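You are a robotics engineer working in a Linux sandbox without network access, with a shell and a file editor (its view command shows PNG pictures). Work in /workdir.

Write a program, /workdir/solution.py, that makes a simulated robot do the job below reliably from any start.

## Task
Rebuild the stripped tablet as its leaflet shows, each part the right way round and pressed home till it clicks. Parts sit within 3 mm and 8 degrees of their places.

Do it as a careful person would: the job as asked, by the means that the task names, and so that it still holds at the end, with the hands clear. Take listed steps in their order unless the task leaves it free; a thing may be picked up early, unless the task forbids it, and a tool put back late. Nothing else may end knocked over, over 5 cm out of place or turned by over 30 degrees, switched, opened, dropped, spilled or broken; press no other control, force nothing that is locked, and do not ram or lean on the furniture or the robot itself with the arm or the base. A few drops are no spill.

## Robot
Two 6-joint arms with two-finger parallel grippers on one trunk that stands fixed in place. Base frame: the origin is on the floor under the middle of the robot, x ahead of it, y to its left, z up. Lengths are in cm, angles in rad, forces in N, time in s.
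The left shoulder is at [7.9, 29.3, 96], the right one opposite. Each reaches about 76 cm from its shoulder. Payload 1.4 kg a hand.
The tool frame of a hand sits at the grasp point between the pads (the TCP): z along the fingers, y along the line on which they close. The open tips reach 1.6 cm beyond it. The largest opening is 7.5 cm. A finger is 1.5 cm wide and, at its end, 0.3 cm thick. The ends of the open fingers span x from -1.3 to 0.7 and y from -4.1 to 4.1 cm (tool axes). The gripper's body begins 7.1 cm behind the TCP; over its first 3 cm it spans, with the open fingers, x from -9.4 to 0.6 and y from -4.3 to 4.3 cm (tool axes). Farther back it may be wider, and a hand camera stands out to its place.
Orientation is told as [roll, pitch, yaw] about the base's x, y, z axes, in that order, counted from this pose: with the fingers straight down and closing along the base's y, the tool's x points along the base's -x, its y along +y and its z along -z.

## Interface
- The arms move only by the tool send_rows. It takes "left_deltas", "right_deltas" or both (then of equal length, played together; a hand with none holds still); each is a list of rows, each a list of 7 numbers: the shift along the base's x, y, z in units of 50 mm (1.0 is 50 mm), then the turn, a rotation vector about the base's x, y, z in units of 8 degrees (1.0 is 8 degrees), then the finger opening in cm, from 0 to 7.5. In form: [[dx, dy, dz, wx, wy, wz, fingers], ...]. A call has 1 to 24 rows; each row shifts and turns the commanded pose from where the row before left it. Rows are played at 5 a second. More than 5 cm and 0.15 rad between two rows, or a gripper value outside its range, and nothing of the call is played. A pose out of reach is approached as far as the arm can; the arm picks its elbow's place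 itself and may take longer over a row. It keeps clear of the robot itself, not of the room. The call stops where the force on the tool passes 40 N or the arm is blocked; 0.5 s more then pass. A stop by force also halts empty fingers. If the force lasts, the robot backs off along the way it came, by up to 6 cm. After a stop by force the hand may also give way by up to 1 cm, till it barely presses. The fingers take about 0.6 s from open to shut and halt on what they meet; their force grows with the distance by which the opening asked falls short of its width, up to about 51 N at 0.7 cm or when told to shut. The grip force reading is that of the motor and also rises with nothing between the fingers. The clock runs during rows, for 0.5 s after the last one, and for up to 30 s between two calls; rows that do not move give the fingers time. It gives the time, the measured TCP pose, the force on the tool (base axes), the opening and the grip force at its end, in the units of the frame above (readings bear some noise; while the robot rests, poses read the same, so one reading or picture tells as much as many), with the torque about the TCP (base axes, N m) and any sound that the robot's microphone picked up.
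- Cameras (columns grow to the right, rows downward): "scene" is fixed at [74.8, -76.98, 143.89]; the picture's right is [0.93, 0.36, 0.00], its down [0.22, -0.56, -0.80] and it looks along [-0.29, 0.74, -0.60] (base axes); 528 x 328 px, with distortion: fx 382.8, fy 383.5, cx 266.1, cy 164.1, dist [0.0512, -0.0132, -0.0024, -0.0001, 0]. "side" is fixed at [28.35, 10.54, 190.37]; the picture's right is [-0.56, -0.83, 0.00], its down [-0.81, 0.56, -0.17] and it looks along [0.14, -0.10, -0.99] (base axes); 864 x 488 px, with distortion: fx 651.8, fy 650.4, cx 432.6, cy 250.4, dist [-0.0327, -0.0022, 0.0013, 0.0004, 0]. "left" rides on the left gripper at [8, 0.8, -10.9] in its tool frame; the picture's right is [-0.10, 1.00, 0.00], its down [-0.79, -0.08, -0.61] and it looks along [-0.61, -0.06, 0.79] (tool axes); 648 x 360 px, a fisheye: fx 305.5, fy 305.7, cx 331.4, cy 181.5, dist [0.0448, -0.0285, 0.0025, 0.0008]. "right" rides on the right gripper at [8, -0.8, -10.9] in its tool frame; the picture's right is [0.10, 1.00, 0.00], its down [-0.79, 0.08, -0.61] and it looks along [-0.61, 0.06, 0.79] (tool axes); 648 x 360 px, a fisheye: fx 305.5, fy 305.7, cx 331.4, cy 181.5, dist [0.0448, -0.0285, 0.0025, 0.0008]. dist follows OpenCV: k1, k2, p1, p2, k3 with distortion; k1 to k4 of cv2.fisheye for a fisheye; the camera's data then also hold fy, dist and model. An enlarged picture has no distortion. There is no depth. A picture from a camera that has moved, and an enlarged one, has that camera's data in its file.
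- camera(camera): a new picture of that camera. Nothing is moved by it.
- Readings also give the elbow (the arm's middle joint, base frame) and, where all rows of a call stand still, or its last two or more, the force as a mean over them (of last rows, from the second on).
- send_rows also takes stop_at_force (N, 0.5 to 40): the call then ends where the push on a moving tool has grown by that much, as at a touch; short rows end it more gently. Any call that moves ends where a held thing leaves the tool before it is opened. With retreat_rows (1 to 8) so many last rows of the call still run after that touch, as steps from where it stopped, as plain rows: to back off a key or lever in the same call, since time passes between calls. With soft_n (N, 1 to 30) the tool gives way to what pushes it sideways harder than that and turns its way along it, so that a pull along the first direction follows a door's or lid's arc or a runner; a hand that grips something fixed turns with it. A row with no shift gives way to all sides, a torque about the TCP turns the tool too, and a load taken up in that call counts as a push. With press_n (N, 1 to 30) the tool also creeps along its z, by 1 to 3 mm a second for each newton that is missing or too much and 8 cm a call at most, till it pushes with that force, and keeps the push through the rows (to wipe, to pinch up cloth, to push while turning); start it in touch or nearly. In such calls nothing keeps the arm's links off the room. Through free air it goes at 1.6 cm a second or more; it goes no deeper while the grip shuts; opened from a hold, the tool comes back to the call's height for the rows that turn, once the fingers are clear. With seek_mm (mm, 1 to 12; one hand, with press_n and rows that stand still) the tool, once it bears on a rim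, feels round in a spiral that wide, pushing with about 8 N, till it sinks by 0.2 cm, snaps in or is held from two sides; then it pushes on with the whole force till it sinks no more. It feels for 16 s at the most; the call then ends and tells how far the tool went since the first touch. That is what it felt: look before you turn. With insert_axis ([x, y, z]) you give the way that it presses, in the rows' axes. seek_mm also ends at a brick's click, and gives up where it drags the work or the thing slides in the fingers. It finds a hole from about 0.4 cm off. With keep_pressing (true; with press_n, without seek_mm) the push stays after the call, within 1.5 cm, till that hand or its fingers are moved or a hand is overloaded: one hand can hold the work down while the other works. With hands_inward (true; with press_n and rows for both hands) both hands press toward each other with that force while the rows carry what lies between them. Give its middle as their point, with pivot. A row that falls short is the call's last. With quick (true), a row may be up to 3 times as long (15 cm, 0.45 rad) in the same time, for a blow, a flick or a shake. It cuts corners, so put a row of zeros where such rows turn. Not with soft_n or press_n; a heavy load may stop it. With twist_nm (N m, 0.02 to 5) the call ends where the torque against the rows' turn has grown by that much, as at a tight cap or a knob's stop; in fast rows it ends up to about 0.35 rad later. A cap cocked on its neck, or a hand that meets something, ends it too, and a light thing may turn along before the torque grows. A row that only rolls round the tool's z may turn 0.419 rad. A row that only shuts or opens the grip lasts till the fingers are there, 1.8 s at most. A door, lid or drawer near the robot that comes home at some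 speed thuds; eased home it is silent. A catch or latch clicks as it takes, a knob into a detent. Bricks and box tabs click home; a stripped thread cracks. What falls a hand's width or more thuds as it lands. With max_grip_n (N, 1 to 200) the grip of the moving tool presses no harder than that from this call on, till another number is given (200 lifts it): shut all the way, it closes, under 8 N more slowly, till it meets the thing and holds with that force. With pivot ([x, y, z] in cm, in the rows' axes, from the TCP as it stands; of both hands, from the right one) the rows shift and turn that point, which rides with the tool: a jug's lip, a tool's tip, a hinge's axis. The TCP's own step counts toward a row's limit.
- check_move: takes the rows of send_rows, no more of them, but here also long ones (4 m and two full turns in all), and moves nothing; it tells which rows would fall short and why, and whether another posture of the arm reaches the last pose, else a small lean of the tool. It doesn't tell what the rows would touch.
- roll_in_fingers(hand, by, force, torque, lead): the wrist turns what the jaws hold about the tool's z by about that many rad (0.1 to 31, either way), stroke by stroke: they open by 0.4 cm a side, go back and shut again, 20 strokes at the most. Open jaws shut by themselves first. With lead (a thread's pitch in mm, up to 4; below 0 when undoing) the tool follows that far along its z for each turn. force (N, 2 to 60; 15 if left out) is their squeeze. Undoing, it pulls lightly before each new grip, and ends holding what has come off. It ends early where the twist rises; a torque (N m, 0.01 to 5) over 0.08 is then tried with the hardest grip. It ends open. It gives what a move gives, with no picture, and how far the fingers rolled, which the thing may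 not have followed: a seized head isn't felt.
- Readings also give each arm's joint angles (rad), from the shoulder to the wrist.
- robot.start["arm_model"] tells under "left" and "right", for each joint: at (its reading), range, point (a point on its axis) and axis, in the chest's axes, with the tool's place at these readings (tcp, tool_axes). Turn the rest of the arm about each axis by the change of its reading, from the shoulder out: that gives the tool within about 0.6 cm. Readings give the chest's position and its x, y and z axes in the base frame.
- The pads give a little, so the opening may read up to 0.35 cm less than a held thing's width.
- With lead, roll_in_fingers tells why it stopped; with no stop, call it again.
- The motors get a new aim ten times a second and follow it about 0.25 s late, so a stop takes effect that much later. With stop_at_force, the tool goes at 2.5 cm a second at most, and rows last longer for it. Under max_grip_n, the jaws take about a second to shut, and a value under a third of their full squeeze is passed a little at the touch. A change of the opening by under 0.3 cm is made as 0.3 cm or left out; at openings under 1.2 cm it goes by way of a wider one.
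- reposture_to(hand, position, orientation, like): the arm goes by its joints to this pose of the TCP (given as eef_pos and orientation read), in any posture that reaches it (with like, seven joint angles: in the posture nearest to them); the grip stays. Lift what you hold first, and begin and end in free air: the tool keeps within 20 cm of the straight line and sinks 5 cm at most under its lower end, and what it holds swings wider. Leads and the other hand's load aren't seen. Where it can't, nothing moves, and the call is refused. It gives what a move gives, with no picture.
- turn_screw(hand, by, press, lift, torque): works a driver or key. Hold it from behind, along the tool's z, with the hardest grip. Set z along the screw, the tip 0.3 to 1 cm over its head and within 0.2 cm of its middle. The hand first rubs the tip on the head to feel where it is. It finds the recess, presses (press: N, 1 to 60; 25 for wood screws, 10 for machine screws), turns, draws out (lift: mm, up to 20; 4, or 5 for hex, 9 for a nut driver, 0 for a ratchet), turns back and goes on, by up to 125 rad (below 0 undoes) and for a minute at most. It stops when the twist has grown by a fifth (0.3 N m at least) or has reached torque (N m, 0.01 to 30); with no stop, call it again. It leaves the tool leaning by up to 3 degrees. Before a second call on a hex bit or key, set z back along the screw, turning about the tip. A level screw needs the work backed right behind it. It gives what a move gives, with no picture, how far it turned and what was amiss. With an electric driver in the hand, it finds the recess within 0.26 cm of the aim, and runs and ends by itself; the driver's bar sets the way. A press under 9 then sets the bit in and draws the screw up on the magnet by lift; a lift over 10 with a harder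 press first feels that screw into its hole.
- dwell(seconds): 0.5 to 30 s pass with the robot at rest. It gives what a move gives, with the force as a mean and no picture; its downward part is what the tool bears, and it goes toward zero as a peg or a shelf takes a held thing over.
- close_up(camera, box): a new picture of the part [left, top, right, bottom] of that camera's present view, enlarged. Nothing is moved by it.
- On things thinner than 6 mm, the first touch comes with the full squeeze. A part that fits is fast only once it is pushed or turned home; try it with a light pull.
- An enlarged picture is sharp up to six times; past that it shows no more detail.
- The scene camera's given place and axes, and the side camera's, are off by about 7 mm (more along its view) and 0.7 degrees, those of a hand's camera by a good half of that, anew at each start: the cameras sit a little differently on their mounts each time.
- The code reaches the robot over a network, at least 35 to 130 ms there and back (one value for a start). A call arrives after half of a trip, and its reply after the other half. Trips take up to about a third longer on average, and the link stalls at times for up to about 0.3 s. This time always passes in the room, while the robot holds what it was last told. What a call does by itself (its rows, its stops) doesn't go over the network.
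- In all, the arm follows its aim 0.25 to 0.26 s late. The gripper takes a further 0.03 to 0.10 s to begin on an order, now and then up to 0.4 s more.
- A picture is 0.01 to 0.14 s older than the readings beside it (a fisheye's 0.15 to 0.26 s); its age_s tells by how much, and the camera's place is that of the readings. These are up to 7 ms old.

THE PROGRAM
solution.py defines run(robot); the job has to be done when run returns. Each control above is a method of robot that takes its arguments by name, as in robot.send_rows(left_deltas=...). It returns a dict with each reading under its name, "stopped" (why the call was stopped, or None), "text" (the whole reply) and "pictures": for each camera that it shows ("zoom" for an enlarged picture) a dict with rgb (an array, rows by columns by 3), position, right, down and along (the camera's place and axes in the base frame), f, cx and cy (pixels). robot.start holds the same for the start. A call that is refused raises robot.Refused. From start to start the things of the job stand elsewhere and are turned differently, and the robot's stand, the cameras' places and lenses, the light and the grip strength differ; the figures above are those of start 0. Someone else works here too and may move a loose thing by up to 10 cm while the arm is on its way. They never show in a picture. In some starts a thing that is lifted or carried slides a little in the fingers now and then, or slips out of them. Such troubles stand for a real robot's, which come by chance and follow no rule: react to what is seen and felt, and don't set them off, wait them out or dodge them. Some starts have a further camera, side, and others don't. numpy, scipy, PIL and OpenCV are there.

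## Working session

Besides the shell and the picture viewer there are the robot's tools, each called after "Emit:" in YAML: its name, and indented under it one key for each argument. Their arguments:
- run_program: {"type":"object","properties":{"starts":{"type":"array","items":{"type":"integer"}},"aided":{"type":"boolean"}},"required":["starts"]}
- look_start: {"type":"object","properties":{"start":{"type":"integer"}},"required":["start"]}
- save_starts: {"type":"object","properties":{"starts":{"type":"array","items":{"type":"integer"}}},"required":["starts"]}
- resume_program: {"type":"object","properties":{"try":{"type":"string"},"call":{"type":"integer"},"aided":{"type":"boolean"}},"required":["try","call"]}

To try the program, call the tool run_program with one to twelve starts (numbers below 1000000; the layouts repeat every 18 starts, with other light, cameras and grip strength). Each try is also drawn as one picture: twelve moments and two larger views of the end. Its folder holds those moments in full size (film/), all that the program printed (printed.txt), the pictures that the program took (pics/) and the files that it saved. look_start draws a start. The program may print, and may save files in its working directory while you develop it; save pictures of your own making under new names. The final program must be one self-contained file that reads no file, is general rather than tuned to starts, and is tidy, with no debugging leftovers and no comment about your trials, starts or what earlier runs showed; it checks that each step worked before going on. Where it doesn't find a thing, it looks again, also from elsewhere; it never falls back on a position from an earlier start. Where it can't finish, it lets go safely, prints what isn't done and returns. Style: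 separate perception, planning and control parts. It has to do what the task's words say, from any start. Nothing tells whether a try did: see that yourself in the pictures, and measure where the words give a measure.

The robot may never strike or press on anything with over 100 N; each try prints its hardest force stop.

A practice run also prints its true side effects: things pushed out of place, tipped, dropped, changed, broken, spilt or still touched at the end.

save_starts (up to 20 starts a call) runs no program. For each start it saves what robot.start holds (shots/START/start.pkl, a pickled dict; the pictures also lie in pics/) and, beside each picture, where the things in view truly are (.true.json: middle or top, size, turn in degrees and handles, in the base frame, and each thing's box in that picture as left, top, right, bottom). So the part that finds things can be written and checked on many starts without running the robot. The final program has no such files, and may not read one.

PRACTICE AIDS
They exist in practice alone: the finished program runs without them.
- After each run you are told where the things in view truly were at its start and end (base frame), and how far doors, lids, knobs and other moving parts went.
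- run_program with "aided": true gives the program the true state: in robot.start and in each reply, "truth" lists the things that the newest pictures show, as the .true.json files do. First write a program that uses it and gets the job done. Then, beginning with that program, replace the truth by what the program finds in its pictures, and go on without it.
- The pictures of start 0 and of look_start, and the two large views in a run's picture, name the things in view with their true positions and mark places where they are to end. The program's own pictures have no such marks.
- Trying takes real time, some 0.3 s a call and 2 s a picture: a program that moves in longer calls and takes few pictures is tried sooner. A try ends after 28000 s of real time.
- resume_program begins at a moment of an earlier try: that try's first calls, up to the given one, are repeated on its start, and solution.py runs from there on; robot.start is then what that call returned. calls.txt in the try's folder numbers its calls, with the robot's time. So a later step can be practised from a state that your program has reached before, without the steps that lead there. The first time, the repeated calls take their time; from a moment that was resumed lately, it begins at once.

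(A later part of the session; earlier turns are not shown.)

```bash
cd /workdir; cat src/60_job.py
```

```text
# ============================================================================
# Job
# ============================================================================

SETTLED = 0.11          # a part may be let go when no corner is farther off its seat than this
PRESSABLE = 0.135       # ... and pressed when none is farther off than this, so that it clears the guide walls
STROKES = 12, 18, 24, 30, 36    # the ever firmer pushes that take a part home
ATTEMPTS = 30
MISHAPS = Setback, np.linalg.LinAlgError, cv2.error, ValueError
LOOKOUTS = (30, 99, -5), (39, 103, 20)      # x, z and lean in degrees of a hand that overlooks the table


class Job(Skills):
    """The leaflet's steps, each checked before the next is begun."""

    def __init__(self, robot):
        super().__init__(robot)
        self.robot = robot
        self.cameras = [name for name in ("side", "scene") if name in robot.start["pictures"]]
        self.worker = None      # the hand that handled a part last
        self.left, self.trouble = list(SEATS), None

    # -- finding things

    def enlarged(self, camera, overview, centre, radius):
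        """A camera's close-up of a place on the mat; None if that is out of its view."""
        square = np.c_[rounded(*centre[:2], 2 * radius, 2 * radius), np.full(4, MAT_TOP + 0.5)]
        uv = np.clip(overview.project(apply(inv(overview.told), square)), 0, overview.shape[::-1])
        if np.ptp(uv, axis=0).min() < 20:
            return None
        view = np.r_[uv.min(0), uv.max(0)].round().astype(int).tolist()
        return self.masked(camera, self.robot.close_up(camera=camera, box=view)["pictures"]["zoom"])

    def masked(self, camera, data):
        """A camera's picture, without the fingers if it rides on a hand."""
        picture = Picture(data)
        for arm in self.arms:
            if arm.side == camera:
                hide_hand(picture, arm.mount, arm.width)
        return picture

    def overviews(self, hands=False):
        """Pictures of the whole table as (camera, picture): the fixed cameras', then the hands' if wanted."""
        for arm in self.arms:
            if not arm.parked:
                self.park(arm)
        for camera in self.cameras:
            yield camera, Picture(self.robot.camera(camera=camera)["pictures"][camera])
        for arm in self.arms if hands else ():
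            for x, z, degrees in LOOKOUTS:
                arm.parked = False
                arm.glide(arm.chain.solve(pose((x, arm.chain.points[0, 1] * 0.6, z), leaning(0, np.radians(degrees)))), 4.0)
                yield arm.side, self.masked(arm.side, self.robot.camera(camera=arm.side)["pictures"][arm.side])
            self.park(arm)

    def locate(self, name):
        """The pose of the shell, a tray or the cover, from the first camera that shows it well."""
        group = [(MODELS[name], np.eye(4))]
        group += [(MODELS[kind], flat(x, y, PEDESTAL)) for kind, x, y in TRAYS.get(name, []) if kind != "battery"]
        height = MAT_TOP + {"shell": SHELL_FLOOR, "cover": 0}.get(name, TRAY_FLOOR)
        yaws = np.radians(np.arange(-180, 180, 5) if name == "cover" else np.arange(-150, -29, 5))
        best = 0.0, None
        for camera, overview in self.overviews(hands=True):
            tilt = 0.03 if camera in self.cameras else 0.08
            for _, T in search(overview, overview.told, group, np.array([50, 8, height]), 48, yaws, 2):
                picture = self.enlarged(camera, overview, T[:3, 3], group[0][0].radius + 3)
                for flip in (0, np.pi)[:1 + (name == "cover")] if picture else ():
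                    guess = inv(picture.told) @ T @ flat(0, 0, 0, flip)
                    result = fit(picture, group, guess, (2, 2, 2, tilt, tilt, 0.1), slack=1.5)
                    TRACE("locate " + name + " " + camera, None, picture, [(m, result.pose @ P) for m, P in group], [], result)  # DEV
                    score = result.score * (name != "cover" or likeness(picture, MODELS[name], result.pose) > 0.25)
                    if score > best[0] and result.count > 100:
                        best = score, levelled(at_height(picture.told @ result.pose, picture.told, height))
                if best[0] > 0.55:
                    return best[1]
        if best[0] < 0.35:
            raise Setback(f"the {name} was not found")
        return best[1]

    def survey(self):
        """Find the shell, the trays, the cover and the batteries."""
        for name in ("shell", *TRAYS):
            self.scene.add_base(name, self.insist(self.locate, name))
        self.scene.add("cover", self.shell, inv(self.shell.pose) @ self.insist(self.locate, "cover"), False)
        self.planner.choose_berth()
        batteries = [self.scene.add("battery", self.shell, np.eye(4), False) for _ in range(2)]
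        for battery in batteries:
            battery.lost = True
        candidates = self.insist(self.scan, batteries[0])
        for arm in self.arms:
            self.insist(self.calibrate, arm)
        for battery in batteries:
            self.confirm(battery, candidates)

    def insist(self, action, *arguments):
        """Do something, again after a setback."""
        for _ in range(2):
            try:
                return action(*arguments)
            except MISHAPS:
                LOG("   SETBACK", __import__("traceback").format_exc()[-200:])  # DEV
                continue
        return action(*arguments)

    def scan(self, thing):
        """Where the fixed cameras' close-ups show things like a lost one, the likeliest first."""
        found = []
        for camera, overview in self.overviews():
            for x, y in itertools.product((-42, -14, 14, 42), (-6, 16)):
                centre = apply(self.scene.mat, (x, y, 0))
                picture = self.enlarged(camera, overview, centre, 20)
                found += self.scene.hunt(picture, picture.told, thing, centre, 16, False) if picture else []
        distinct = []
        for _, T in sorted(found, key=lambda item: -item[0]):
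            distinct += [T] if all(apart(T, U) > 4.5 for U in distinct) else []
        return distinct[:5]

    def calibrate(self, arm):
        """Find where the arm's camera sits relative to its fingertips, and the shell relative to both."""
        pictures, side = [], np.sign(arm.chain.points[0, 1])
        for x, y in ((-5, -4), (-8, -1), (-3, 0), (-6, 2), (0, -4), (-9, -4)):
            vantage = self.planner.vantage(apply(self.shell.pose, (x * side, y, 0)), self.shell, 22, [arm])
            self.go(arm, vantage[1], self.shell, OPEN)
            pictures.append(arm.picture())
            mount = find_fingertips(pictures, arm.mount, arm.width) if len(pictures) > 2 else None
            if mount is not None:
                LOG("   mount", arm.side, mount[:3, 3] - arm.mount[:3, 3])  # DEV
                arm.mount = mount
                break
        else:
            raise Setback(f"the {arm.side} hand's camera does not show its fingertips")
        if not self.view(arm, self.shell, 7.0)[1]:
            if not self.look_at(self.shell.pose[:3, 3], self.shell, 32, WIDE_VIEW, arms=[arm])[2]:
                raise Setback("the shell does not show to the hand")

    def look_for(self, thing, place, distance, reach, **choice):
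        """Look for a lost thing round a place with a hand's camera. Returns the best find's quality and pose."""
        anchor, point = self.scene.nearest_anchor(place), np.r_[place[:2, 3], MAT_TOP + 0.5]
        try:
            view = WIDE_VIEW if thing.model.radius > 4 else CLOSE_VIEW
            arm, picture, _ = self.look_at(point, anchor, distance, view, **choice)
        except Setback:
            return 0.0, None
        return next(iter(self.scene.hunt(picture, arm.camera(anchor), thing, point, reach)), (0.0, None))

    def confirm(self, thing, candidates):
        """Take a close look at likely places of a lost thing, till one of them holds it.
        One that stands on edge is looked in the face, to tell its top from its underside."""
        distance = 20 + 0.6 * thing.model.radius
        while candidates:
            quality, T = self.look_for(thing, candidates.pop(0), distance, 5.0)
            if quality > 0.58 and abs(T[2, 2]) < 0.6:
                second = self.look_for(thing, T, distance, 2.0, normal=T[:3, 2])
                quality, T = second if second[0] > 0.58 else (quality, T)
            if quality > 0.58:
                LOG("   found", thing.kind, "%.2f" % quality, T[:3, 3], "yaw %.0f tilt %.0f" % (np.degrees(yaw_of(T)), np.degrees(tilt_of(T))))  # DEV
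                thing.rest(self.scene.nearest_anchor(T), T, False)
                return True
        return False

    def find(self, thing):
        """Look for a lost thing where it was and round there, then over the whole mat. False if it isn't found."""
        def sweep(places, distance):
            for place in places:
                _, T = self.look_for(thing, place, distance, 10.0)
                if T is not None and self.confirm(thing, [T]):
                    return True
            return False

        was = thing.pose
        near = [was] + [was @ flat(0, 0, 0, angle) @ flat(9, 0) for angle in np.radians(np.arange(0, 360, 60))]
        mat = [self.scene.mat @ flat(x, y) for x in range(-48, 49, 12) for y in (-12, -1, 10, 21)]
        return (sweep(near, 26) or self.confirm(thing, self.scan(thing))
                or sweep(sorted(mat, key=lambda T: apart(T, was)), 26) or sweep(near, 21))

    # -- the steps

    def carry(self, thing, goal, allowed, aside=False):
        """Take a thing one leg of its way to the goal."""
        if thing.toppled:
            return self.put_down(thing) if thing.holder else self.right(thing)
        held = thing.holder and Hold(0, thing.holder, Grip(0, inv(thing.local), thing.holder.width + 0.15), None, None)
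        starts = [held] if held else self.planner.holds(thing, thing.pose, thing.anchor, True)
        effort = min((start.cost + start.grip.cost for start in starts), default=np.inf)
        if effort > 4.5:
            cost, shift = self.planner.haul(thing)
            LOG("   haul %.1f against %.1f" % (cost, effort), shift)  # DEV
            if cost + 1.5 + 3 * thing.shifts < effort:
                return self.drag(thing, shift)
        route = self.planner.route(thing, goal, starts, aside)
        if held and not route:
            return self.put_down(thing)
        if not route:
            thing.lost = True
            raise Setback(f"the {thing.kind} is out of reach")
        start, end, anchor, final = route
        LOG("   route", start.arm.side, "cost %.1f + %.1f" % (start.cost, end.cost), "pitch %.0f" % np.degrees(tilt_of(start.grip.hand @ pose(rot=DOWN))), "at", start.grip.hand[:3, 3], "w %.1f open %.1f" % (start.grip.width, end.opening), start.opening, "final" if final else unstep(inv(self.shell.pose) @ end.pose), "tilt %.2f" % tilt_of(end.pose))  # DEV
        if not held:
            self.pick(start, thing)
            now = self.planner.hold(start.arm, thing, start.grip._replace(hand=inv(thing.local)), end.pose, anchor, False)
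            if now is None or now.cost > end.cost + 2:
                return      # it sits otherwise in the fingers than was planned for
        self.worker = self.place(end, thing, anchor, allowed if final else 0.4 + 0.08 * thing.model.radius, final and thing.kind == "cover")

    def right(self, thing):
        """Take one step towards setting a toppled part upright."""
        def effort(plan):
            return plan[0].cost if plan else np.inf

        plan, bearable = self.planner.righting(thing, True), 6 + 4 * thing.shifts
        if effort(plan) > bearable:
            plan = min(plan, self.planner.righting(thing, False), key=effort)
            shift = self.planner.haul(thing)[1] if effort(plan) > bearable + 3 else None
            thing.shifts += shift is None
            if shift is not None:
                return self.drag(thing, shift)
        if plan is None:
            raise Setback(f"the {thing.kind} has toppled out of reach")
        LOG("   righting", plan[0].arm.side, "cost %.1f" % plan[0].cost, "tilt %.0f ->" % np.degrees(tilt_of(thing.pose)), "%.0f" % np.degrees(tilt_of(plan[1] @ inv(plan[0].grip.hand))), "hand tilt %.0f -> %.0f" % tuple(np.degrees(tilt_of(H @ pose(rot=DOWN))) for H in (thing.pose @ plan[0].grip.hand, plan[1])), "w %.1f at" % plan[0].grip.width, plan[1][:3, 3])  # DEV
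        self.turn_back(thing, *plan)

    def put_down(self, thing):
        """Lay a held thing down right where it is."""
        arm, anchor = thing.holder, thing.anchor
        T = lifted(thing.pose, -self.scene.clearance(thing, thing.pose))
        with contextlib.suppress(Setback):
            arm.glide(arm.belief.joints(lifted(T, 0.5) @ inv(thing.local), anchor))
            arm.sink(0.9, True)
        arm.fingers(arm.width + 1.2)
        thing.rest(anchor, T, False)
        arm.sink(-2.0)

    def in_the_way(self, thing):
        """Whether a loose thing lies on the shell, on its berth or on top of another part."""
        if self.planner.on_berth(thing.model, thing.pose):
            return True
        others = [t for t in self.scene.lying([thing]) if t.kind not in TRAYS and t.kind != "battery"]
        skip = [t for t in self.scene.things if t not in others or t.pose[2, 3] > thing.pose[2, 3] - 0.1 and t.kind != "shell"]
        return self.scene.under(thing.model, thing.pose, skip, 0.3).max() > MAT_TOP

    def persist(self, thing, action, attempts=ATTEMPTS):
        """Repeat an action on a thing till it says that it is done, getting over setbacks."""
        self.planner.snags.clear()
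        for _ in range(attempts):
            self.errand = None
            try:
                if thing.holder:
                    self.check_grip(thing.holder, thing)
                if thing.lost and not self.find(thing):
                    self.trouble = f"the {thing.kind} was not found"
                    return False
                if action():
                    return True
            except MISHAPS as setback:
                LOG("   SETBACK", setback if isinstance(setback, Setback) else __import__("traceback").format_exc())  # DEV
                self.trouble = str(setback)
                self.planner.snags += [self.errand] if self.errand else []
        return False

    def clear_batteries(self):
        """Move batteries that are in the way onto the mat."""
        goal = self.shell.pose @ flat(0, -1.2)
        for battery in [t for t in self.scene.things if t.kind == "battery" and not t.fixed]:
            def clear():
                if battery.holder or self.in_the_way(battery):
                    return self.carry(battery, goal, 0.6, aside=True)
                return True

            LOG("== clear battery", battery.pose[:3, 3])  # DEV
            self.persist(battery, clear)

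    def move_shell(self, goal, top, spot):
        """Slide the shell to a goal by a fingertip on a spot of the thing that is on top."""
        def look(arm, limit=2.5):
            self.view(arm, self.shell, 10.0, limit=limit)

        def step_on():
            shift = (goal[:3, 3] - self.shell.pose[:3, 3]) * (1, 1, 0)
            LOG("   shell at", unstep(inv(self.scene.mat) @ self.shell.pose))  # DEV
            if np.linalg.norm(shift) < 2:
                return True
            arm, went = self.slide(top, [[spot]], shift, 10, look)
            self.scene.move_anchor(self.shell, pose(went) @ self.shell.pose, 1.5)
            look(arm, 0.0)

        self.persist(top, step_on, 5)

    def home(self, seat):
        """A seat's pose, as the shell and the main board now lie."""
        frame = self.shell.pose
        if seat.kind in ON_MAIN_BOARD:
            frame = self.scene.first("main board").pose @ inv(flat(*SEATS[0].at))
        return frame @ flat(*seat.at)

    def fit_part(self, seat):
        """Bring a part to its seat and press it home. False if that failed."""
        spare = [t for t in self.scene.things if t.kind == seat.kind and not t.fixed]
        thing = min(spare, key=lambda t: apart(t.pose, self.home(seat)) + 100 * t.lost)
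        slack = 1.5 if seat.kind in ("heat sink", "ribbon", "cover") else 1.0
        spots, leniency = HANDLING[seat.kind].spots, 1.0
        tried = []      # for each press since the part was laid down, whether it clicked
        self.ear.forget()

        def step_on():
            nonlocal leniency
            if self.ear.strays and not thing.holder:
                return self.refasten(thing)
            home = self.home(seat)
            off = np.inf if thing.holder or thing.toppled else misfit(thing.model, thing.pose, home) / slack
            if self.ear.latched and off < 0.45:
                return self.check_seated(thing, seat)
            exhausted = len(tried) > len(spots) + any(tried)
            if self.ear.clicks and exhausted and not any(tried[1:]) and off < SETTLED:
                self.refasten(thing)    # it clicked before and goes no deeper, so it was another part that popped
                return self.check_seated(thing, seat)
            if exhausted or off > (SETTLED if tried else PRESSABLE * leniency):
                leniency = min(leniency + 0.2 * (off < 0.5 and not tried), 1.8)
                tried.clear()
                self.ear.latched = False
                return self.carry(thing, lifted(home, PROUD), SETTLED * slack)
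            thing.firm, clicks = True, self.ear.clicks
            self.worker = self.press(thing, spots[len(tried) % len(spots)], STROKES, self.worker)
            tried.append(self.ear.clicks > clicks)
            if not self.ear.latched:
                self.look_over(thing)

        CHECKPOINT(self, "== fit " + seat.kind)  # DEV
        self.trouble = "it did not click home"
        return self.persist(thing, step_on)

    def refasten(self, thing):
        """Something has popped loose while a part was handled: press its neighbours till one clicks."""
        def gap(other):
            beyond = np.abs(apply(inv(other.pose) @ thing.pose, thing.model.points)[:, :2]) - other.model.size[:2] / 2
            return np.linalg.norm(np.maximum(beyond, 0), axis=1).min()

        def bare(other):
            return self.scene.ground(other.pose[None, :3, 3])[0] < other.pose[2, 3] + other.model.high[2] + 0.02

        neighbours = [t for t in self.scene.things if t.fixed and gap(t) < 2.5 and bare(t)]
        clicks = self.ear.clicks
        for other in sorted(neighbours, key=gap)[:3]:
            self.ear.latched = False
            LOG("   refasten", other.kind)  # DEV
            self.press(other, HANDLING[other.kind].spots[0], STROKES[:4], self.worker)
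            if self.ear.latched:
                break
        self.ear.forget()
        self.ear.clicks = clicks

    def look_over(self, thing, sure=False):
        """See how a part lies after it has been pressed. Returns how well it showed."""
        if thing.kind == "cover":
            thing.firm = False
            return self.watch(self.worker, thing)
        return self.observe(self.worker, thing, sure=sure)

    def check_seated(self, thing, seat):
        """After a click, see that the part lies in its seat; if in doubt, look again from above."""
        home = self.home(seat)
        thing.rest(self.shell, home, True)
        thing.fixed = self.look_over(thing, True) > 0.6 and misfit(thing.model, thing.pose, home) < 0.3
        if not thing.fixed and thing.kind != "cover":
            thing.rest(self.shell, home, True)
            self.worker = self.look_at(home[:3, 3], self.shell, 19)[0]
            if self.look_over(thing) < 0.75 and misfit(thing.model, thing.pose, home) < 0.6:
                thing.rest(self.shell, home, True)
        home = self.home(seat)
        LOG("   DONE", seat.kind, REPORT(self, thing, home))  # DEV
        thing.fixed = misfit(thing.model, thing.pose, home) < 0.3
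        if thing.fixed:
            thing.rest(self.shell, levelled(home @ step(0.6 * unstep(inv(home) @ thing.pose)), home[2, 3]), True)
        self.ear.latched = False
        return thing.fixed

    def finish(self):
        """Let go of everything and take the hands clear."""
        for arm in self.arms:
            try:
                for thing in [t for t in self.scene.things if t.holder is arm]:
                    self.put_down(thing)
                if not arm.parked:
                    self.park(arm)
            except Setback as setback:
                print(f"The {arm.side} hand could not be taken clear: {setback}.")

    def run(self):
        try:
            if not self.scene.things:
                self.survey()
            CHECKPOINT(self, "surveyed")  # DEV
            self.clear_batteries()
            self.move_shell(self.planner.berth, self.scene.bases["shell"], (0, -3))
            while self.left and self.fit_part(self.left[0]):
                del self.left[0]
            if not self.left and apart(self.shell.pose, self.scene.mat) > 3:
                self.move_shell(self.scene.mat, self.scene.first("cover"), (0, 0))
        except MISHAPS as setback:
            self.trouble = str(setback)
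        finally:
            self.finish()
        if self.left:
            print(f"Not done ({self.trouble}): {', '.join(seat.kind for seat in self.left)}.")
        else:
            print("Done: every part has clicked home.")


def run(robot):
    Job(robot).run()
```

Emit:
run_program:
  starts: [48,66,67,57,72,74,80,81,68,69,70,46]
  aided: true

```text
start 48: the program ran to its end; ended at 1682 s after 1338 calls; force stops 0; side effects: none; picture: runs/034_start48/film.png
truly, at the start (base frame, cm): tablet main board middle [43.5, -16.3, 75.6], turned -65.0 degrees; tablet socket board middle [47.6, -25.2, 75.7], turned -65.0 degrees; large shield can middle [36.1, -16.0, 75.5], turned -65.0 degrees; small shield can middle [38.3, -20.7, 75.5], turned -65.0 degrees; copper heat sink middle [41.2, -26.7, 75.5], turned -65.0 degrees; tablet ribbon middle [59.0, -25.0, 75.6], turned -65.0 degrees; rear camera middle [34.8, 52.6, 75.8], turned -91.0 degrees; selfie camera middle [34.8, 48.4, 75.7], turned -91.0 degrees; modem middle [44.1, -33.0, 75.6], turned -65.0 degrees; headphone socket middle [34.7, 44.0, 75.7], turned -91.0 degrees; vibration motor middle [50.1, -30.5, 75.6], turned -65.0 degrees; antenna middle [34.6, 38.8, 75.7], turned -91.0 degrees; antenna middle [40.4, 40.2, 75.7], turned -91.0 degrees; tablet speaker middle [40.5, 50.6, 75.8], turned -91.0 degrees; tablet speaker middle [40.5, 45.6, 75.8], turned -91.0 degrees; tablet battery middle [38.3, 7.8, 74.9], turned 20.0 degrees
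truly, at the end (base frame, cm): tablet main board middle [54.1, 13.0, 74.7], turned -90.0 degrees; tablet socket board middle [42.1, 13.0, 74.8], turned -90.0 degrees; large shield can middle [54.7, 14.4, 75.0], turned -91.0 degrees; small shield can middle [54.7, 11.2, 75.0], turned -90.0 degrees; copper heat sink middle [54.7, 13.0, 75.3], turned -91.0 degrees; tablet ribbon middle [47.6, 13.0, 75.0], turned -90.0 degrees; rear camera middle [54.3, 22.2, 74.9], turned -90.0 degrees; selfie camera middle [54.9, 19.4, 74.8], turned -90.0 degrees; headphone socket middle [48.9, 2.4, 74.9], turned -91.0 degrees; vibration motor middle [47.7, 4.6, 74.8], turned -90.0 degrees; antenna middle [52.3, 3.4, 74.8], turned -90.0 degrees; antenna middle [55.3, 5.6, 74.8], turned -90.0 degrees; tablet speaker middle [43.7, 3.8, 74.9], turned -90.0 degrees; tablet speaker middle [43.7, 22.2, 74.9], turned -90.0 degrees; tablet battery middle [47.5, 17.0, 74.9], turned -90.0 degrees; tablet battery middle [47.5, 9.0, 74.9], turned -90.0 degrees
Done: every part has clicked home.
calls 1338 pics 415 clock 1682 real 2684 cpu 239

start 66: the program ran to its end; ended at 1705 s after 1362 calls; force stops 0; side effects: none; picture: runs/034_start66/film.png
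truly, at the start (base frame, cm): tablet main board middle [43.5, -16.3, 75.6], turned -65.0 degrees; tablet socket board middle [47.6, -25.2, 75.7], turned -65.0 degrees; large shield can middle [36.1, -16.0, 75.5], turned -65.0 degrees; small shield can middle [38.3, -20.7, 75.5], turned -65.0 degrees; copper heat sink middle [41.2, -26.7, 75.5], turned -65.0 degrees; tablet ribbon middle [59.0, -25.0, 75.6], turned -65.0 degrees; rear camera middle [34.8, 52.6, 75.8], turned -91.0 degrees; selfie camera middle [34.8, 48.4, 75.7], turned -91.0 degrees; modem middle [44.1, -33.0, 75.6], turned -65.0 degrees; headphone socket middle [34.7, 44.0, 75.7], turned -91.0 degrees; vibration motor middle [50.1, -30.5, 75.6], turned -65.0 degrees; antenna middle [34.6, 38.8, 75.7], turned -91.0 degrees; antenna middle [40.4, 40.2, 75.7], turned -91.0 degrees; tablet speaker middle [40.5, 50.6, 75.8], turned -91.0 degrees; tablet speaker middle [40.5, 45.6, 75.8], turned -91.0 degrees; tablet battery middle [38.3, 7.8, 74.9], turned 20.0 degrees
truly, at the end (base frame, cm): tablet main board middle [54.6, 13.0, 74.7], turned -92.0 degrees; tablet socket board middle [42.6, 13.3, 74.8], turned -91.0 degrees; large shield can middle [55.2, 14.3, 75.0], turned -92.0 degrees; small shield can middle [55.1, 11.1, 75.0], turned -91.0 degrees; copper heat sink middle [55.2, 12.9, 75.3], turned -91.0 degrees; tablet ribbon middle [48.0, 13.2, 75.0], turned -92.0 degrees; rear camera middle [55.0, 22.2, 74.9], turned -92.0 degrees; selfie camera middle [55.5, 19.3, 74.8], turned -91.0 degrees; modem middle [50.8, 22.5, 74.8], turned -91.0 degrees; headphone socket middle [49.1, 2.5, 74.9], turned -93.0 degrees; vibration motor middle [47.9, 4.7, 74.8], turned -88.0 degrees; antenna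 middle [52.5, 3.4, 74.8], turned -90.0 degrees; antenna middle [55.6, 5.5, 74.8], turned -92.0 degrees; tablet speaker middle [43.9, 4.0, 74.9], turned -92.0 degrees; tablet speaker middle [44.4, 22.4, 74.9], turned -91.0 degrees; tablet battery middle [48.1, 17.1, 74.9], turned -91.0 degrees
Done: every part has clicked home.
calls 1362 pics 426 clock 1705 real 2674 cpu 231

start 67: the program ran to its end; ended at 1777 s after 1404 calls; force stops 0; side effects: none; picture: runs/034_start67/film.png
truly, at the start (base frame, cm): tablet main board middle [46.2, -27.2, 75.6], turned -60.0 degrees; tablet socket board middle [51.2, -35.7, 75.7], turned -60.0 degrees; large shield can middle [38.9, -27.6, 75.5], turned -60.0 degrees; small shield can middle [41.5, -32.0, 75.5], turned -60.0 degrees; copper heat sink middle [44.9, -37.8, 75.5], turned -60.0 degrees; tablet ribbon middle [62.5, -34.5, 75.6], turned -60.0 degrees; rear camera middle [43.6, 39.4, 75.8], turned -99.0 degrees; selfie camera middle [42.9, 35.2, 75.7], turned -99.0 degrees; modem middle [48.4, -43.8, 75.6], turned -60.0 degrees; headphone socket middle [42.2, 30.9, 75.7], turned -99.0 degrees; vibration motor middle [54.2, -40.7, 75.6], turned -60.0 degrees; antenna middle [41.4, 25.8, 75.7], turned -99.0 degrees; antenna middle [47.3, 26.4, 75.7], turned -99.0 degrees; tablet speaker middle [48.9, 36.7, 75.8], turned -99.0 degrees; tablet speaker middle [48.1, 31.8, 75.8], turned -99.0 degrees; tablet battery middle [45.1, 2.6, 75.0], turned 54.0 degrees
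truly, at the end (base frame, cm): tablet main board middle [57.6, 2.9, 74.7], turned -90.0 degrees; tablet socket board middle [45.6, 2.9, 74.8], turned -90.0 degrees; large shield can middle [58.2, 4.3, 75.0], turned -90.0 degrees; small shield can middle [58.2, 1.1, 75.0], turned -90.0 degrees; copper heat sink middle [58.2, 2.9, 75.3], turned -90.0 degrees; tablet ribbon middle [51.0, 2.9, 75.0], turned -90.0 degrees; rear camera middle [57.7, 12.1, 74.9], turned -90.0 degrees; selfie camera middle [58.3, 9.3, 74.8], turned -90.0 degrees; modem middle [53.5, 12.3, 74.8], turned -90.0 degrees; headphone socket middle [52.4, -7.7, 74.9], turned -90.0 degrees; vibration motor middle [51.2, -5.5, 74.8], turned -88.0 degrees; antenna middle [55.8, -6.7, 74.8], turned -90.0 degrees; antenna middle [58.8, -4.5, 74.8], turned -90.0 degrees; tablet speaker middle [47.2, -6.3, 74.9], turned -90.0 degrees; tablet speaker middle [47.1, 12.1, 74.9], turned -90.0 degrees; tablet battery middle [51.0, 6.9, 74.9], turned -90.0 degrees
Done: every part has clicked home.
calls 1404 pics 435 clock 1777 real 2736 cpu 240

start 57: the program ran to its end; ended at 1821 s after 1436 calls; force stops 0; side effects: none; picture: runs/034_start57/film.png
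truly, at the start (base frame, cm): tablet main board middle [41.5, -26.3, 75.6], turned -87.0 degrees; tablet socket board middle [42.1, -36.1, 75.7], turned -87.0 degrees; large shield can middle [34.8, -23.3, 75.5], turned -87.0 degrees; small shield can middle [35.1, -28.5, 75.5], turned -87.0 degrees; copper heat sink middle [35.5, -35.2, 75.5], turned -87.0 degrees; tablet ribbon middle [52.7, -40.2, 75.6], turned -87.0 degrees; rear camera middle [36.6, 33.0, 75.8], turned -91.0 degrees; selfie camera middle [36.5, 28.7, 75.7], turned -91.0 degrees; modem middle [36.0, -42.1, 75.6], turned -87.0 degrees; headphone socket middle [36.4, 24.4, 75.7], turned -91.0 degrees; vibration motor middle [42.5, -42.0, 75.6], turned -87.0 degrees; antenna middle [36.3, 19.2, 75.7], turned -91.0 degrees; antenna middle [42.1, 20.6, 75.7], turned -91.0 degrees; tablet speaker middle [42.3, 31.0, 75.8], turned -91.0 degrees; tablet speaker middle [42.2, 26.0, 75.8], turned -91.0 degrees; tablet battery middle [41.1, -1.8, 75.0], turned 21.0 degrees
truly, at the end (base frame, cm): tablet main board middle [53.3, -1.6, 74.7], turned -86.0 degrees; tablet socket board middle [41.3, -2.4, 74.8], turned -86.0 degrees; large shield can middle [53.8, -0.1, 75.0], turned -86.0 degrees; small shield can middle [54.0, -3.3, 75.0], turned -86.0 degrees; copper heat sink middle [53.9, -1.5, 75.3], turned -87.0 degrees; tablet ribbon middle [46.7, -2.0, 75.0], turned -86.0 degrees; rear camera middle [52.8, 7.6, 74.9], turned -86.0 degrees; selfie camera middle [53.6, 4.9, 74.8], turned -86.0 degrees; modem middle [48.6, 7.5, 74.8], turned -86.0 degrees; headphone socket middle [48.8, -12.5, 74.9], turned -87.0 degrees; vibration motor middle [47.5, -10.4, 74.8], turned -86.0 degrees; antenna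 middle [52.1, -11.3, 74.8], turned -86.0 degrees; antenna middle [55.0, -8.9, 74.8], turned -86.0 degrees; tablet speaker middle [43.5, -11.5, 74.9], turned -86.0 degrees; tablet speaker middle [42.3, 6.9, 74.9], turned -86.0 degrees; tablet battery middle [46.4, 2.0, 74.9], turned -86.0 degrees
Done: every part has clicked home.
calls 1436 pics 449 clock 1821 real 2812 cpu 234

start 72: the program ran to its end; ended at 1701 s after 1335 calls; force stops 1, the hardest at 40 N; side effects: none; picture: runs/034_start72/film.png
truly, at the start (base frame, cm): tablet main board middle [55.5, -11.2, 75.6], turned -104.0 degrees; tablet socket board middle [53.0, -20.7, 75.7], turned -104.0 degrees; large shield can middle [50.0, -6.2, 75.5], turned -104.0 degrees; small shield can middle [48.7, -11.3, 75.5], turned -104.0 degrees; copper heat sink middle [47.1, -17.8, 75.5], turned -104.0 degrees; tablet ribbon middle [61.9, -27.9, 75.6], turned -106.0 degrees; rear camera middle [42.3, 49.1, 75.8], turned -80.0 degrees; selfie camera middle [43.1, 45.0, 75.7], turned -80.0 degrees; modem middle [45.4, -24.4, 75.6], turned -104.0 degrees; headphone socket middle [43.8, 40.7, 75.7], turned -80.0 degrees; vibration motor middle [51.6, -26.3, 75.6], turned -104.0 degrees; antenna middle [44.8, 35.6, 75.7], turned -80.0 degrees; antenna middle [50.2, 38.1, 75.7], turned -80.0 degrees; tablet speaker middle [48.3, 48.3, 75.8], turned -80.0 degrees; tablet speaker middle [49.2, 43.4, 75.8], turned -80.0 degrees; tablet battery middle [63.9, -22.6, 75.7], turned 30.0 degrees
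truly, at the end (base frame, cm): tablet main board middle [58.3, 13.1, 74.7], turned -89.0 degrees; tablet socket board middle [46.3, 12.9, 74.8], turned -89.0 degrees; large shield can middle [58.9, 14.5, 75.0], turned -89.0 degrees; small shield can middle [58.9, 11.3, 75.0], turned -89.0 degrees; copper heat sink middle [58.9, 13.1, 75.3], turned -89.0 degrees; tablet ribbon middle [51.7, 13.0, 75.0], turned -88.0 degrees; rear camera middle [58.3, 22.3, 74.9], turned -89.0 degrees; selfie camera middle [59.0, 19.5, 74.8], turned -90.0 degrees; modem middle [54.1, 22.4, 74.8], turned -89.0 degrees; headphone socket middle [53.3, 2.4, 74.9], turned -89.0 degrees; vibration motor middle [52.0, 4.6, 74.8], turned -89.0 degrees; antenna middle [59.6, 5.7, 74.8], turned -88.0 degrees; antenna middle [56.7, 3.5, 74.8], turned -89.0 degrees; tablet speaker middle [48.0, 3.7, 74.9], turned -89.0 degrees; tablet speaker middle [47.7, 22.1, 74.9], turned -89.0 degrees; tablet battery middle [51.8, 9.0, 74.9], turned -89.0 degrees
Done: every part has clicked home.
calls 1335 pics 409 clock 1701 real 2621 cpu 214

start 74: the program ran to its end; ended at 1921 s after 1522 calls; force stops 0; side effects: none; picture: runs/034_start74/film.png
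truly, at the start (base frame, cm): tablet main board middle [58.3, -27.3, 75.6], turned -102.0 degrees; tablet socket board middle [56.3, -36.9, 75.7], turned -102.0 degrees; large shield can middle [52.7, -22.6, 75.5], turned -102.0 degrees; small shield can middle [51.6, -27.7, 75.5], turned -102.0 degrees; copper heat sink middle [50.3, -34.3, 75.5], turned -102.0 degrees; tablet ribbon middle [65.5, -43.6, 75.6], turned -102.0 degrees; rear camera middle [48.1, 37.8, 75.8], turned -107.0 degrees; selfie camera middle [46.9, 33.8, 75.7], turned -107.0 degrees; modem middle [48.9, -41.0, 75.6], turned -102.0 degrees; headphone socket middle [45.7, 29.6, 75.7], turned -107.0 degrees; vibration motor middle [55.2, -42.7, 75.6], turned -102.0 degrees; antenna middle [44.2, 24.6, 75.7], turned -107.0 degrees; antenna middle [50.1, 24.5, 75.7], turned -107.0 degrees; tablet speaker middle [53.1, 34.4, 75.8], turned -107.0 degrees; tablet speaker middle [51.7, 29.6, 75.8], turned -107.0 degrees; tablet battery middle [44.4, -16.7, 74.5], turned -90.0 degrees
truly, at the end (base frame, cm): tablet main board middle [62.9, -0.5, 74.7], turned -86.0 degrees; tablet socket board middle [50.9, -1.4, 74.8], turned -86.0 degrees; large shield can middle [63.4, 0.9, 75.0], turned -86.0 degrees; small shield can middle [63.6, -2.3, 75.0], turned -86.0 degrees; copper heat sink middle [63.5, -0.5, 75.3], turned -87.0 degrees; tablet ribbon middle [56.4, -1.0, 75.0], turned -86.0 degrees; rear camera middle [62.5, 8.7, 74.9], turned -87.0 degrees; selfie camera middle [63.3, 5.9, 74.8], turned -86.0 degrees; modem middle [58.3, 8.5, 74.8], turned -86.0 degrees; headphone socket middle [58.5, -11.5, 74.9], turned -86.0 degrees; vibration motor middle [57.1, -9.4, 74.8], turned -86.0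 degrees; antenna middle [61.8, -10.2, 74.8], turned -86.0 degrees; antenna middle [64.6, -7.8, 74.8], turned -86.0 degrees; tablet speaker middle [53.2, -10.5, 74.9], turned -86.0 degrees; tablet speaker middle [51.9, 7.9, 74.9], turned -86.0 degrees; tablet battery middle [56.6, -5.0, 74.9], turned -86.0 degrees
Done: every part has clicked home.
calls 1522 pics 468 clock 1921 real 2863 cpu 257

start 80: the program ran to its end; ended at 1552 s after 1193 calls; force stops 0; side effects: none; picture: runs/034_start80/film.png
truly, at the start (base frame, cm): tablet main board middle [47.4, -23.1, 75.6], turned -117.0 degrees; tablet socket board middle [42.9, -31.8, 75.7], turned -117.0 degrees; large shield can middle [43.1, -17.1, 75.5], turned -117.0 degrees; small shield can middle [40.8, -21.7, 75.5], turned -117.0 degrees; copper heat sink middle [37.7, -27.7, 75.5], turned -117.0 degrees; tablet ribbon middle [50.0, -40.7, 75.6], turned -117.0 degrees; rear camera middle [28.7, 40.0, 75.8], turned -89.0 degrees; selfie camera middle [28.8, 35.7, 75.7], turned -89.0 degrees; modem middle [34.6, -33.8, 75.6], turned -117.0 degrees; headphone socket middle [28.9, 31.4, 75.7], turned -89.0 degrees; vibration motor middle [40.2, -37.0, 75.6], turned -117.0 degrees; antenna middle [29.0, 26.2, 75.7], turned -89.0 degrees; antenna middle [34.7, 27.9, 75.7], turned -89.0 degrees; tablet speaker middle [34.5, 38.3, 75.8], turned -89.0 degrees; tablet speaker middle [34.6, 33.3, 75.8], turned -89.0 degrees; tablet battery middle [32.1, -5.0, 74.8], turned -56.0 degrees
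truly, at the end (base frame, cm): tablet main board middle [49.7, 3.3, 74.7], turned -89.0 degrees; tablet socket board middle [37.7, 3.1, 74.8], turned -89.0 degrees; large shield can middle [50.3, 4.7, 75.0], turned -89.0 degrees; small shield can middle [50.3, 1.5, 75.0], turned -89.0 degrees; copper heat sink middle [50.3, 3.3, 75.3], turned -90.0 degrees; tablet ribbon middle [43.1, 3.2, 75.0], turned -89.0 degrees; rear camera middle [49.8, 12.5, 74.9], turned -90.0 degrees; selfie camera middle [50.4, 9.7, 74.8], turned -89.0 degrees; modem middle [45.6, 12.6, 74.8], turned -89.0 degrees; headphone socket middle [44.6, -7.4, 74.9], turned -90.0 degrees; vibration motor middle [43.4, -5.2, 74.8], turned -89.0 degrees; antenna middle [48.0, -6.3, 74.8], turned -90.0 degrees; antenna middle [51.0, -4.1, 74.8], turned -90.0 degrees; tablet speaker middle [39.4, -6.0, 74.9], turned -89.0 degrees; tablet speaker middle [39.2, 12.4, 74.9], turned -89.0 degrees; tablet battery middle [43.0, 7.2, 74.9], turned -89.0 degrees
Done: every part has clicked home.
calls 1193 pics 375 clock 1552 real 2466 cpu 204

start 81: the program ran to its end; ended at 1500 s after 1166 calls; force stops 0; side effects: none; picture: runs/034_start81/film.png
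truly, at the start (base frame, cm): tablet main board middle [38.3, -20.9, 75.6], turned -95.0 degrees; tablet socket board middle [37.5, -30.7, 75.7], turned -95.0 degrees; large shield can middle [32.1, -16.9, 75.5], turned -95.0 degrees; small shield can middle [31.7, -22.1, 75.5], turned -95.0 degrees; copper heat sink middle [31.1, -28.8, 75.5], turned -95.0 degrees; tablet ribbon middle [47.4, -36.2, 75.6], turned -95.0 degrees; rear camera middle [32.3, 45.0, 75.8], turned -125.0 degrees; selfie camera middle [29.8, 41.5, 75.7], turned -125.0 degrees; modem middle [30.5, -35.7, 75.6], turned -95.0 degrees; headphone socket middle [27.3, 37.9, 75.7], turned -125.0 degrees; vibration motor middle [37.0, -36.5, 75.6], turned -95.0 degrees; antenna middle [24.4, 33.7, 75.7], turned -125.0 degrees; antenna middle [30.0, 31.7, 75.7], turned -125.0 degrees; tablet speaker middle [35.9, 40.2, 75.8], turned -125.0 degrees; tablet speaker middle [33.1, 36.1, 75.8], turned -125.0 degrees; tablet battery middle [27.7, 1.4, 74.9], turned -106.0 degrees
truly, at the end (base frame, cm): tablet main board middle [44.6, 3.0, 74.7], turned -90.0 degrees; tablet socket board middle [32.6, 2.9, 74.8], turned -90.0 degrees; large shield can middle [45.2, 4.4, 75.0], turned -89.0 degrees; small shield can middle [45.2, 1.2, 75.0], turned -89.0 degrees; copper heat sink middle [45.2, 3.0, 75.3], turned -90.0 degrees; tablet ribbon middle [38.1, 3.0, 75.0], turned -90.0 degrees; rear camera middle [44.8, 12.2, 74.9], turned -90.0 degrees; selfie camera middle [45.4, 9.4, 74.8], turned -90.0 degrees; modem middle [40.6, 12.4, 74.8], turned -90.0 degrees; headphone socket middle [39.5, -7.6, 74.9], turned -89.0 degrees; vibration motor middle [38.3, -5.4, 74.8], turned -90.0 degrees;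 antenna middle [42.9, -6.6, 74.8], turned -90.0 degrees; antenna middle [45.9, -4.4, 74.8], turned -90.0 degrees; tablet speaker middle [34.3, -6.3, 74.9], turned -90.0 degrees; tablet speaker middle [34.2, 12.1, 74.9], turned -90.0 degrees; tablet battery middle [38.0, 7.0, 74.9], turned -89.0 degrees
Done: every part has clicked home.
calls 1166 pics 367 clock 1500 real 2391 cpu 201

start 68: the program ran to its end; ended at 1472 s after 1164 calls; force stops 0; side effects: none; picture: runs/034_start68/film.png
truly, at the start (base frame, cm): tablet main board middle [43.7, -5.9, 75.6], turned -84.0 degrees; tablet socket board middle [44.7, -15.6, 75.7], turned -84.0 degrees; large shield can middle [36.9, -3.1, 75.5], turned -84.0 degrees; small shield can middle [37.4, -8.2, 75.5], turned -84.0 degrees; copper heat sink middle [38.1, -14.9, 75.5], turned -84.0 degrees; tablet ribbon middle [55.4, -19.2, 75.6], turned -84.0 degrees; rear camera middle [24.6, 48.5, 75.8], turned -78.0 degrees; selfie camera middle [25.4, 44.3, 75.7], turned -78.0 degrees; modem middle [38.7, -21.8, 75.6], turned -84.0 degrees; headphone socket middle [26.3, 40.0, 75.7], turned -78.0 degrees; vibration motor middle [45.2, -21.4, 75.6], turned -84.0 degrees; antenna middle [27.4, 35.0, 75.7], turned -78.0 degrees; antenna middle [32.7, 37.6, 75.7], turned -78.0 degrees; tablet speaker middle [30.6, 47.8, 75.8], turned -78.0 degrees; tablet speaker middle [31.6, 42.9, 75.8], turned -78.0 degrees; tablet battery middle [57.2, 25.4, 74.5], turned -51.0 degrees
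truly, at the end (base frame, cm): tablet main board middle [44.8, 17.8, 74.7], turned -91.0 degrees; tablet socket board middle [32.9, 18.0, 74.8], turned -91.0 degrees; large shield can middle [45.5, 19.2, 75.0], turned -91.0 degrees; small shield can middle [45.4, 16.0, 75.0], turned -91.0 degrees; copper heat sink middle [45.4, 17.8, 75.3], turned -91.0 degrees; tablet ribbon middle [38.3, 17.9, 75.0], turned -91.0 degrees; rear camera middle [45.2, 27.0, 74.9], turned -91.0 degrees; selfie camera middle [45.8, 24.2, 74.8], turned -91.0 degrees; modem middle [41.0, 27.3, 74.8], turned -91.0 degrees; headphone socket middle [39.4, 7.3, 74.9], turned -91.0 degrees; vibration motor middle [38.3, 9.5, 74.8], turned -91.0 degrees; antenna middle [42.8, 8.2, 74.8], turned -91.0 degrees; antenna middle [45.9, 10.3, 74.8], turned -91.0 degrees; tablet speaker middle [34.3, 8.8, 74.9], turned -93.0 degrees; tablet speaker middle [34.6, 27.2, 74.9], turned -91.0 degrees; tablet battery middle [38.3, 21.9, 74.9], turned -91.0 degrees
Done: every part has clicked home.
calls 1164 pics 370 clock 1472 real 2481 cpu 209

start 69: the program ran to its end; ended at 1979 s after 1418 calls; force stops 0; side effects: none; picture: runs/034_start69/film.png
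truly, at the start (base frame, cm): tablet main board middle [51.3, -5.1, 75.6], turned -85.0 degrees; tablet socket board middle [52.1, -14.9, 75.7], turned -85.0 degrees; large shield can middle [44.6, -2.2, 75.5], turned -85.0 degrees; small shield can middle [45.0, -7.3, 75.5], turned -85.0 degrees; copper heat sink middle [45.5, -14.0, 75.5], turned -85.0 degrees; tablet ribbon middle [62.8, -18.7, 75.6], turned -85.0 degrees; rear camera middle [38.4, 54.4, 75.8], turned -95.0 degrees; selfie camera middle [38.1, 50.1, 75.7], turned -95.0 degrees; modem middle [46.0, -20.9, 75.6], turned -85.0 degrees; headphone socket middle [37.7, 45.8, 75.7], turned -95.0 degrees; vibration motor middle [52.5, -20.7, 75.6], turned -85.0 degrees; antenna middle [37.2, 40.6, 75.7], turned -95.0 degrees; antenna middle [43.1, 41.6, 75.7], turned -95.0 degrees; tablet speaker middle [44.0, 52.0, 75.8], turned -95.0 degrees; tablet speaker middle [43.6, 47.0, 75.8], turned -95.0 degrees; tablet battery middle [64.1, -6.8, 75.7], turned 144.0 degrees
truly, at the end (base frame, cm): tablet main board middle [56.0, 18.3, 74.7], turned -91.0 degrees; tablet socket board middle [44.0, 18.4, 74.8], turned -90.0 degrees; large shield can middle [56.6, 19.7, 75.0], turned -91.0 degrees; small shield can middle [56.6, 16.5, 75.0], turned -91.0 degrees; copper heat sink middle [56.6, 18.3, 75.3], turned -91.0 degrees; tablet ribbon middle [49.5, 18.3, 75.0], turned -91.0 degrees; rear camera middle [56.3, 27.5, 74.9], turned -90.0 degrees; selfie camera middle [56.9, 24.7, 74.8], turned -93.0 degrees; modem middle [52.1, 27.7, 74.8], turned -90.0 degrees; headphone socket middle [50.8, 7.7, 74.9], turned -91.0 degrees; vibration motor middle [49.6, 9.9, 74.8], turned -89.0 degrees; antenna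 middle [54.2, 8.7, 74.8], turned -91.0 degrees; antenna middle [57.2, 10.9, 74.8], turned -91.0 degrees; tablet speaker middle [45.6, 9.2, 74.9], turned -90.0 degrees; tablet speaker middle [45.7, 27.6, 74.9], turned -90.0 degrees; tablet battery middle [58.1, -8.4, 75.7], turned 128.0 degrees
Not done (the battery is out of reach): battery, cover.
calls 1418 pics 427 clock 1979 real 2884 cpu 447

start 70: the program ran to its end; ended at 1343 s after 1088 calls; force stops 0; side effects: none; picture: runs/034_start70/film.png
truly, at the start (base frame, cm): tablet main board middle [41.1, -8.9, 75.6], turned -104.0 degrees; tablet socket board middle [38.7, -18.4, 75.7], turned -104.0 degrees; large shield can middle [35.6, -4.0, 75.5], turned -104.0 degrees; small shield can middle [34.3, -9.0, 75.5], turned -104.0 degrees; copper heat sink middle [32.7, -15.5, 75.5], turned -104.0 degrees; tablet ribbon middle [47.7, -25.4, 75.6], turned -104.0 degrees; rear camera middle [24.3, 42.6, 75.8], turned -86.0 degrees; selfie camera middle [24.5, 38.3, 75.7], turned -86.0 degrees; modem middle [31.1, -22.2, 75.6], turned -104.0 degrees; headphone socket middle [24.8, 34.0, 75.7], turned -86.0 degrees; vibration motor middle [37.3, -24.1, 75.6], turned -104.0 degrees; antenna middle [25.1, 28.8, 75.7], turned -86.0 degrees; antenna middle [30.8, 30.7, 75.7], turned -86.0 degrees; tablet speaker middle [30.1, 41.1, 75.8], turned -86.0 degrees; tablet speaker middle [30.4, 36.1, 75.8], turned -86.0 degrees; tablet battery middle [50.4, -13.9, 75.7], turned 55.0 degrees
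truly, at the end (base frame, cm): tablet main board middle [44.5, 12.9, 74.7], turned -90.0 degrees; tablet socket board middle [32.5, 13.0, 74.8], turned -90.0 degrees; large shield can middle [45.1, 14.3, 75.0], turned -91.0 degrees; small shield can middle [45.1, 11.1, 75.0], turned -91.0 degrees; copper heat sink middle [45.1, 12.9, 75.3], turned -90.0 degrees; tablet ribbon middle [37.9, 13.0, 75.0], turned -90.0 degrees; rear camera middle [44.7, 22.1, 74.9], turned -91.0 degrees; selfie camera middle [45.3, 19.3, 74.8], turned -91.0 degrees; modem middle [40.5, 22.3, 74.8], turned -90.0 degrees; headphone socket middle [39.2, 2.3, 74.9], turned -90.0 degrees; vibration motor middle [38.0, 4.6, 74.8], turned -90.0 degrees; antenna middle [42.6, 3.3, 74.8], turned -90.0 degrees; antenna middle [45.6, 5.5, 74.8], turned -90.0 degrees; tablet speaker middle [34.0, 3.8, 74.9], turned -90.0 degrees; tablet speaker middle [34.1, 22.2, 74.9], turned -89.0 degrees; tablet battery middle [37.9, 9.0, 74.9], turned -90.0 degrees
Done: every part has clicked home.
calls 1088 pics 344 clock 1343 real 2201 cpu 179

start 46: the program ran to its end; ended at 1649 s after 1271 calls; force stops 0; side effects: none; picture: runs/034_start46/film.png
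truly, at the start (base frame, cm): tablet main board middle [34.0, -19.3, 75.6], turned -82.0 degrees; tablet socket board middle [35.4, -29.0, 75.7], turned -82.0 degrees; large shield can middle [27.1, -16.8, 75.5], turned -82.0 degrees; small shield can middle [27.8, -22.0, 75.5], turned -82.0 degrees; copper heat sink middle [28.8, -28.6, 75.5], turned -82.0 degrees; tablet ribbon middle [46.3, -32.1, 75.6], turned -82.0 degrees; rear camera middle [23.2, 46.9, 75.8], turned -89.0 degrees; selfie camera middle [23.3, 42.7, 75.7], turned -89.0 degrees; modem middle [29.8, -35.4, 75.6], turned -82.0 degrees; headphone socket middle [23.3, 38.3, 75.7], turned -89.0 degrees; vibration motor middle [36.3, -34.8, 75.6], turned -82.0 degrees; antenna middle [23.4, 33.1, 75.7], turned -89.0 degrees; antenna middle [29.1, 34.8, 75.7], turned -89.0 degrees; tablet speaker middle [29.0, 45.2, 75.8], turned -89.0 degrees; tablet speaker middle [29.1, 40.2, 75.8], turned -89.0 degrees; tablet battery middle [54.2, 4.8, 74.5], turned -64.0 degrees
truly, at the end (base frame, cm): tablet main board middle [44.5, 8.0, 74.7], turned -91.0 degrees; tablet socket board middle [32.5, 8.1, 74.8], turned -91.0 degrees; large shield can middle [45.1, 9.4, 75.0], turned -91.0 degrees; small shield can middle [45.1, 6.2, 75.0], turned -94.0 degrees; copper heat sink middle [45.1, 8.0, 75.3], turned -91.0 degrees; tablet ribbon middle [37.9, 8.0, 75.0], turned -91.0 degrees; rear camera middle [44.8, 17.2, 74.9], turned -91.0 degrees; selfie camera middle [45.4, 14.4, 74.8], turned -91.0 degrees; modem middle [40.6, 17.4, 74.8], turned -91.0 degrees; headphone socket middle [39.2, -2.6, 74.9], turned -91.0 degrees; vibration motor middle [38.0, -0.4, 74.8], turned -90.0 degrees; antenna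 middle [42.6, -1.6, 74.8], turned -91.0 degrees; antenna middle [45.6, 0.6, 74.8], turned -91.0 degrees; tablet speaker middle [34.0, -1.1, 74.9], turned -91.0 degrees; tablet speaker middle [34.2, 17.3, 74.9], turned -90.0 degrees; tablet battery middle [37.9, 12.0, 74.9], turned -90.0 degrees
Done: every part has clicked home.
calls 1271 pics 399 clock 1649 real 2558 cpu 223
```

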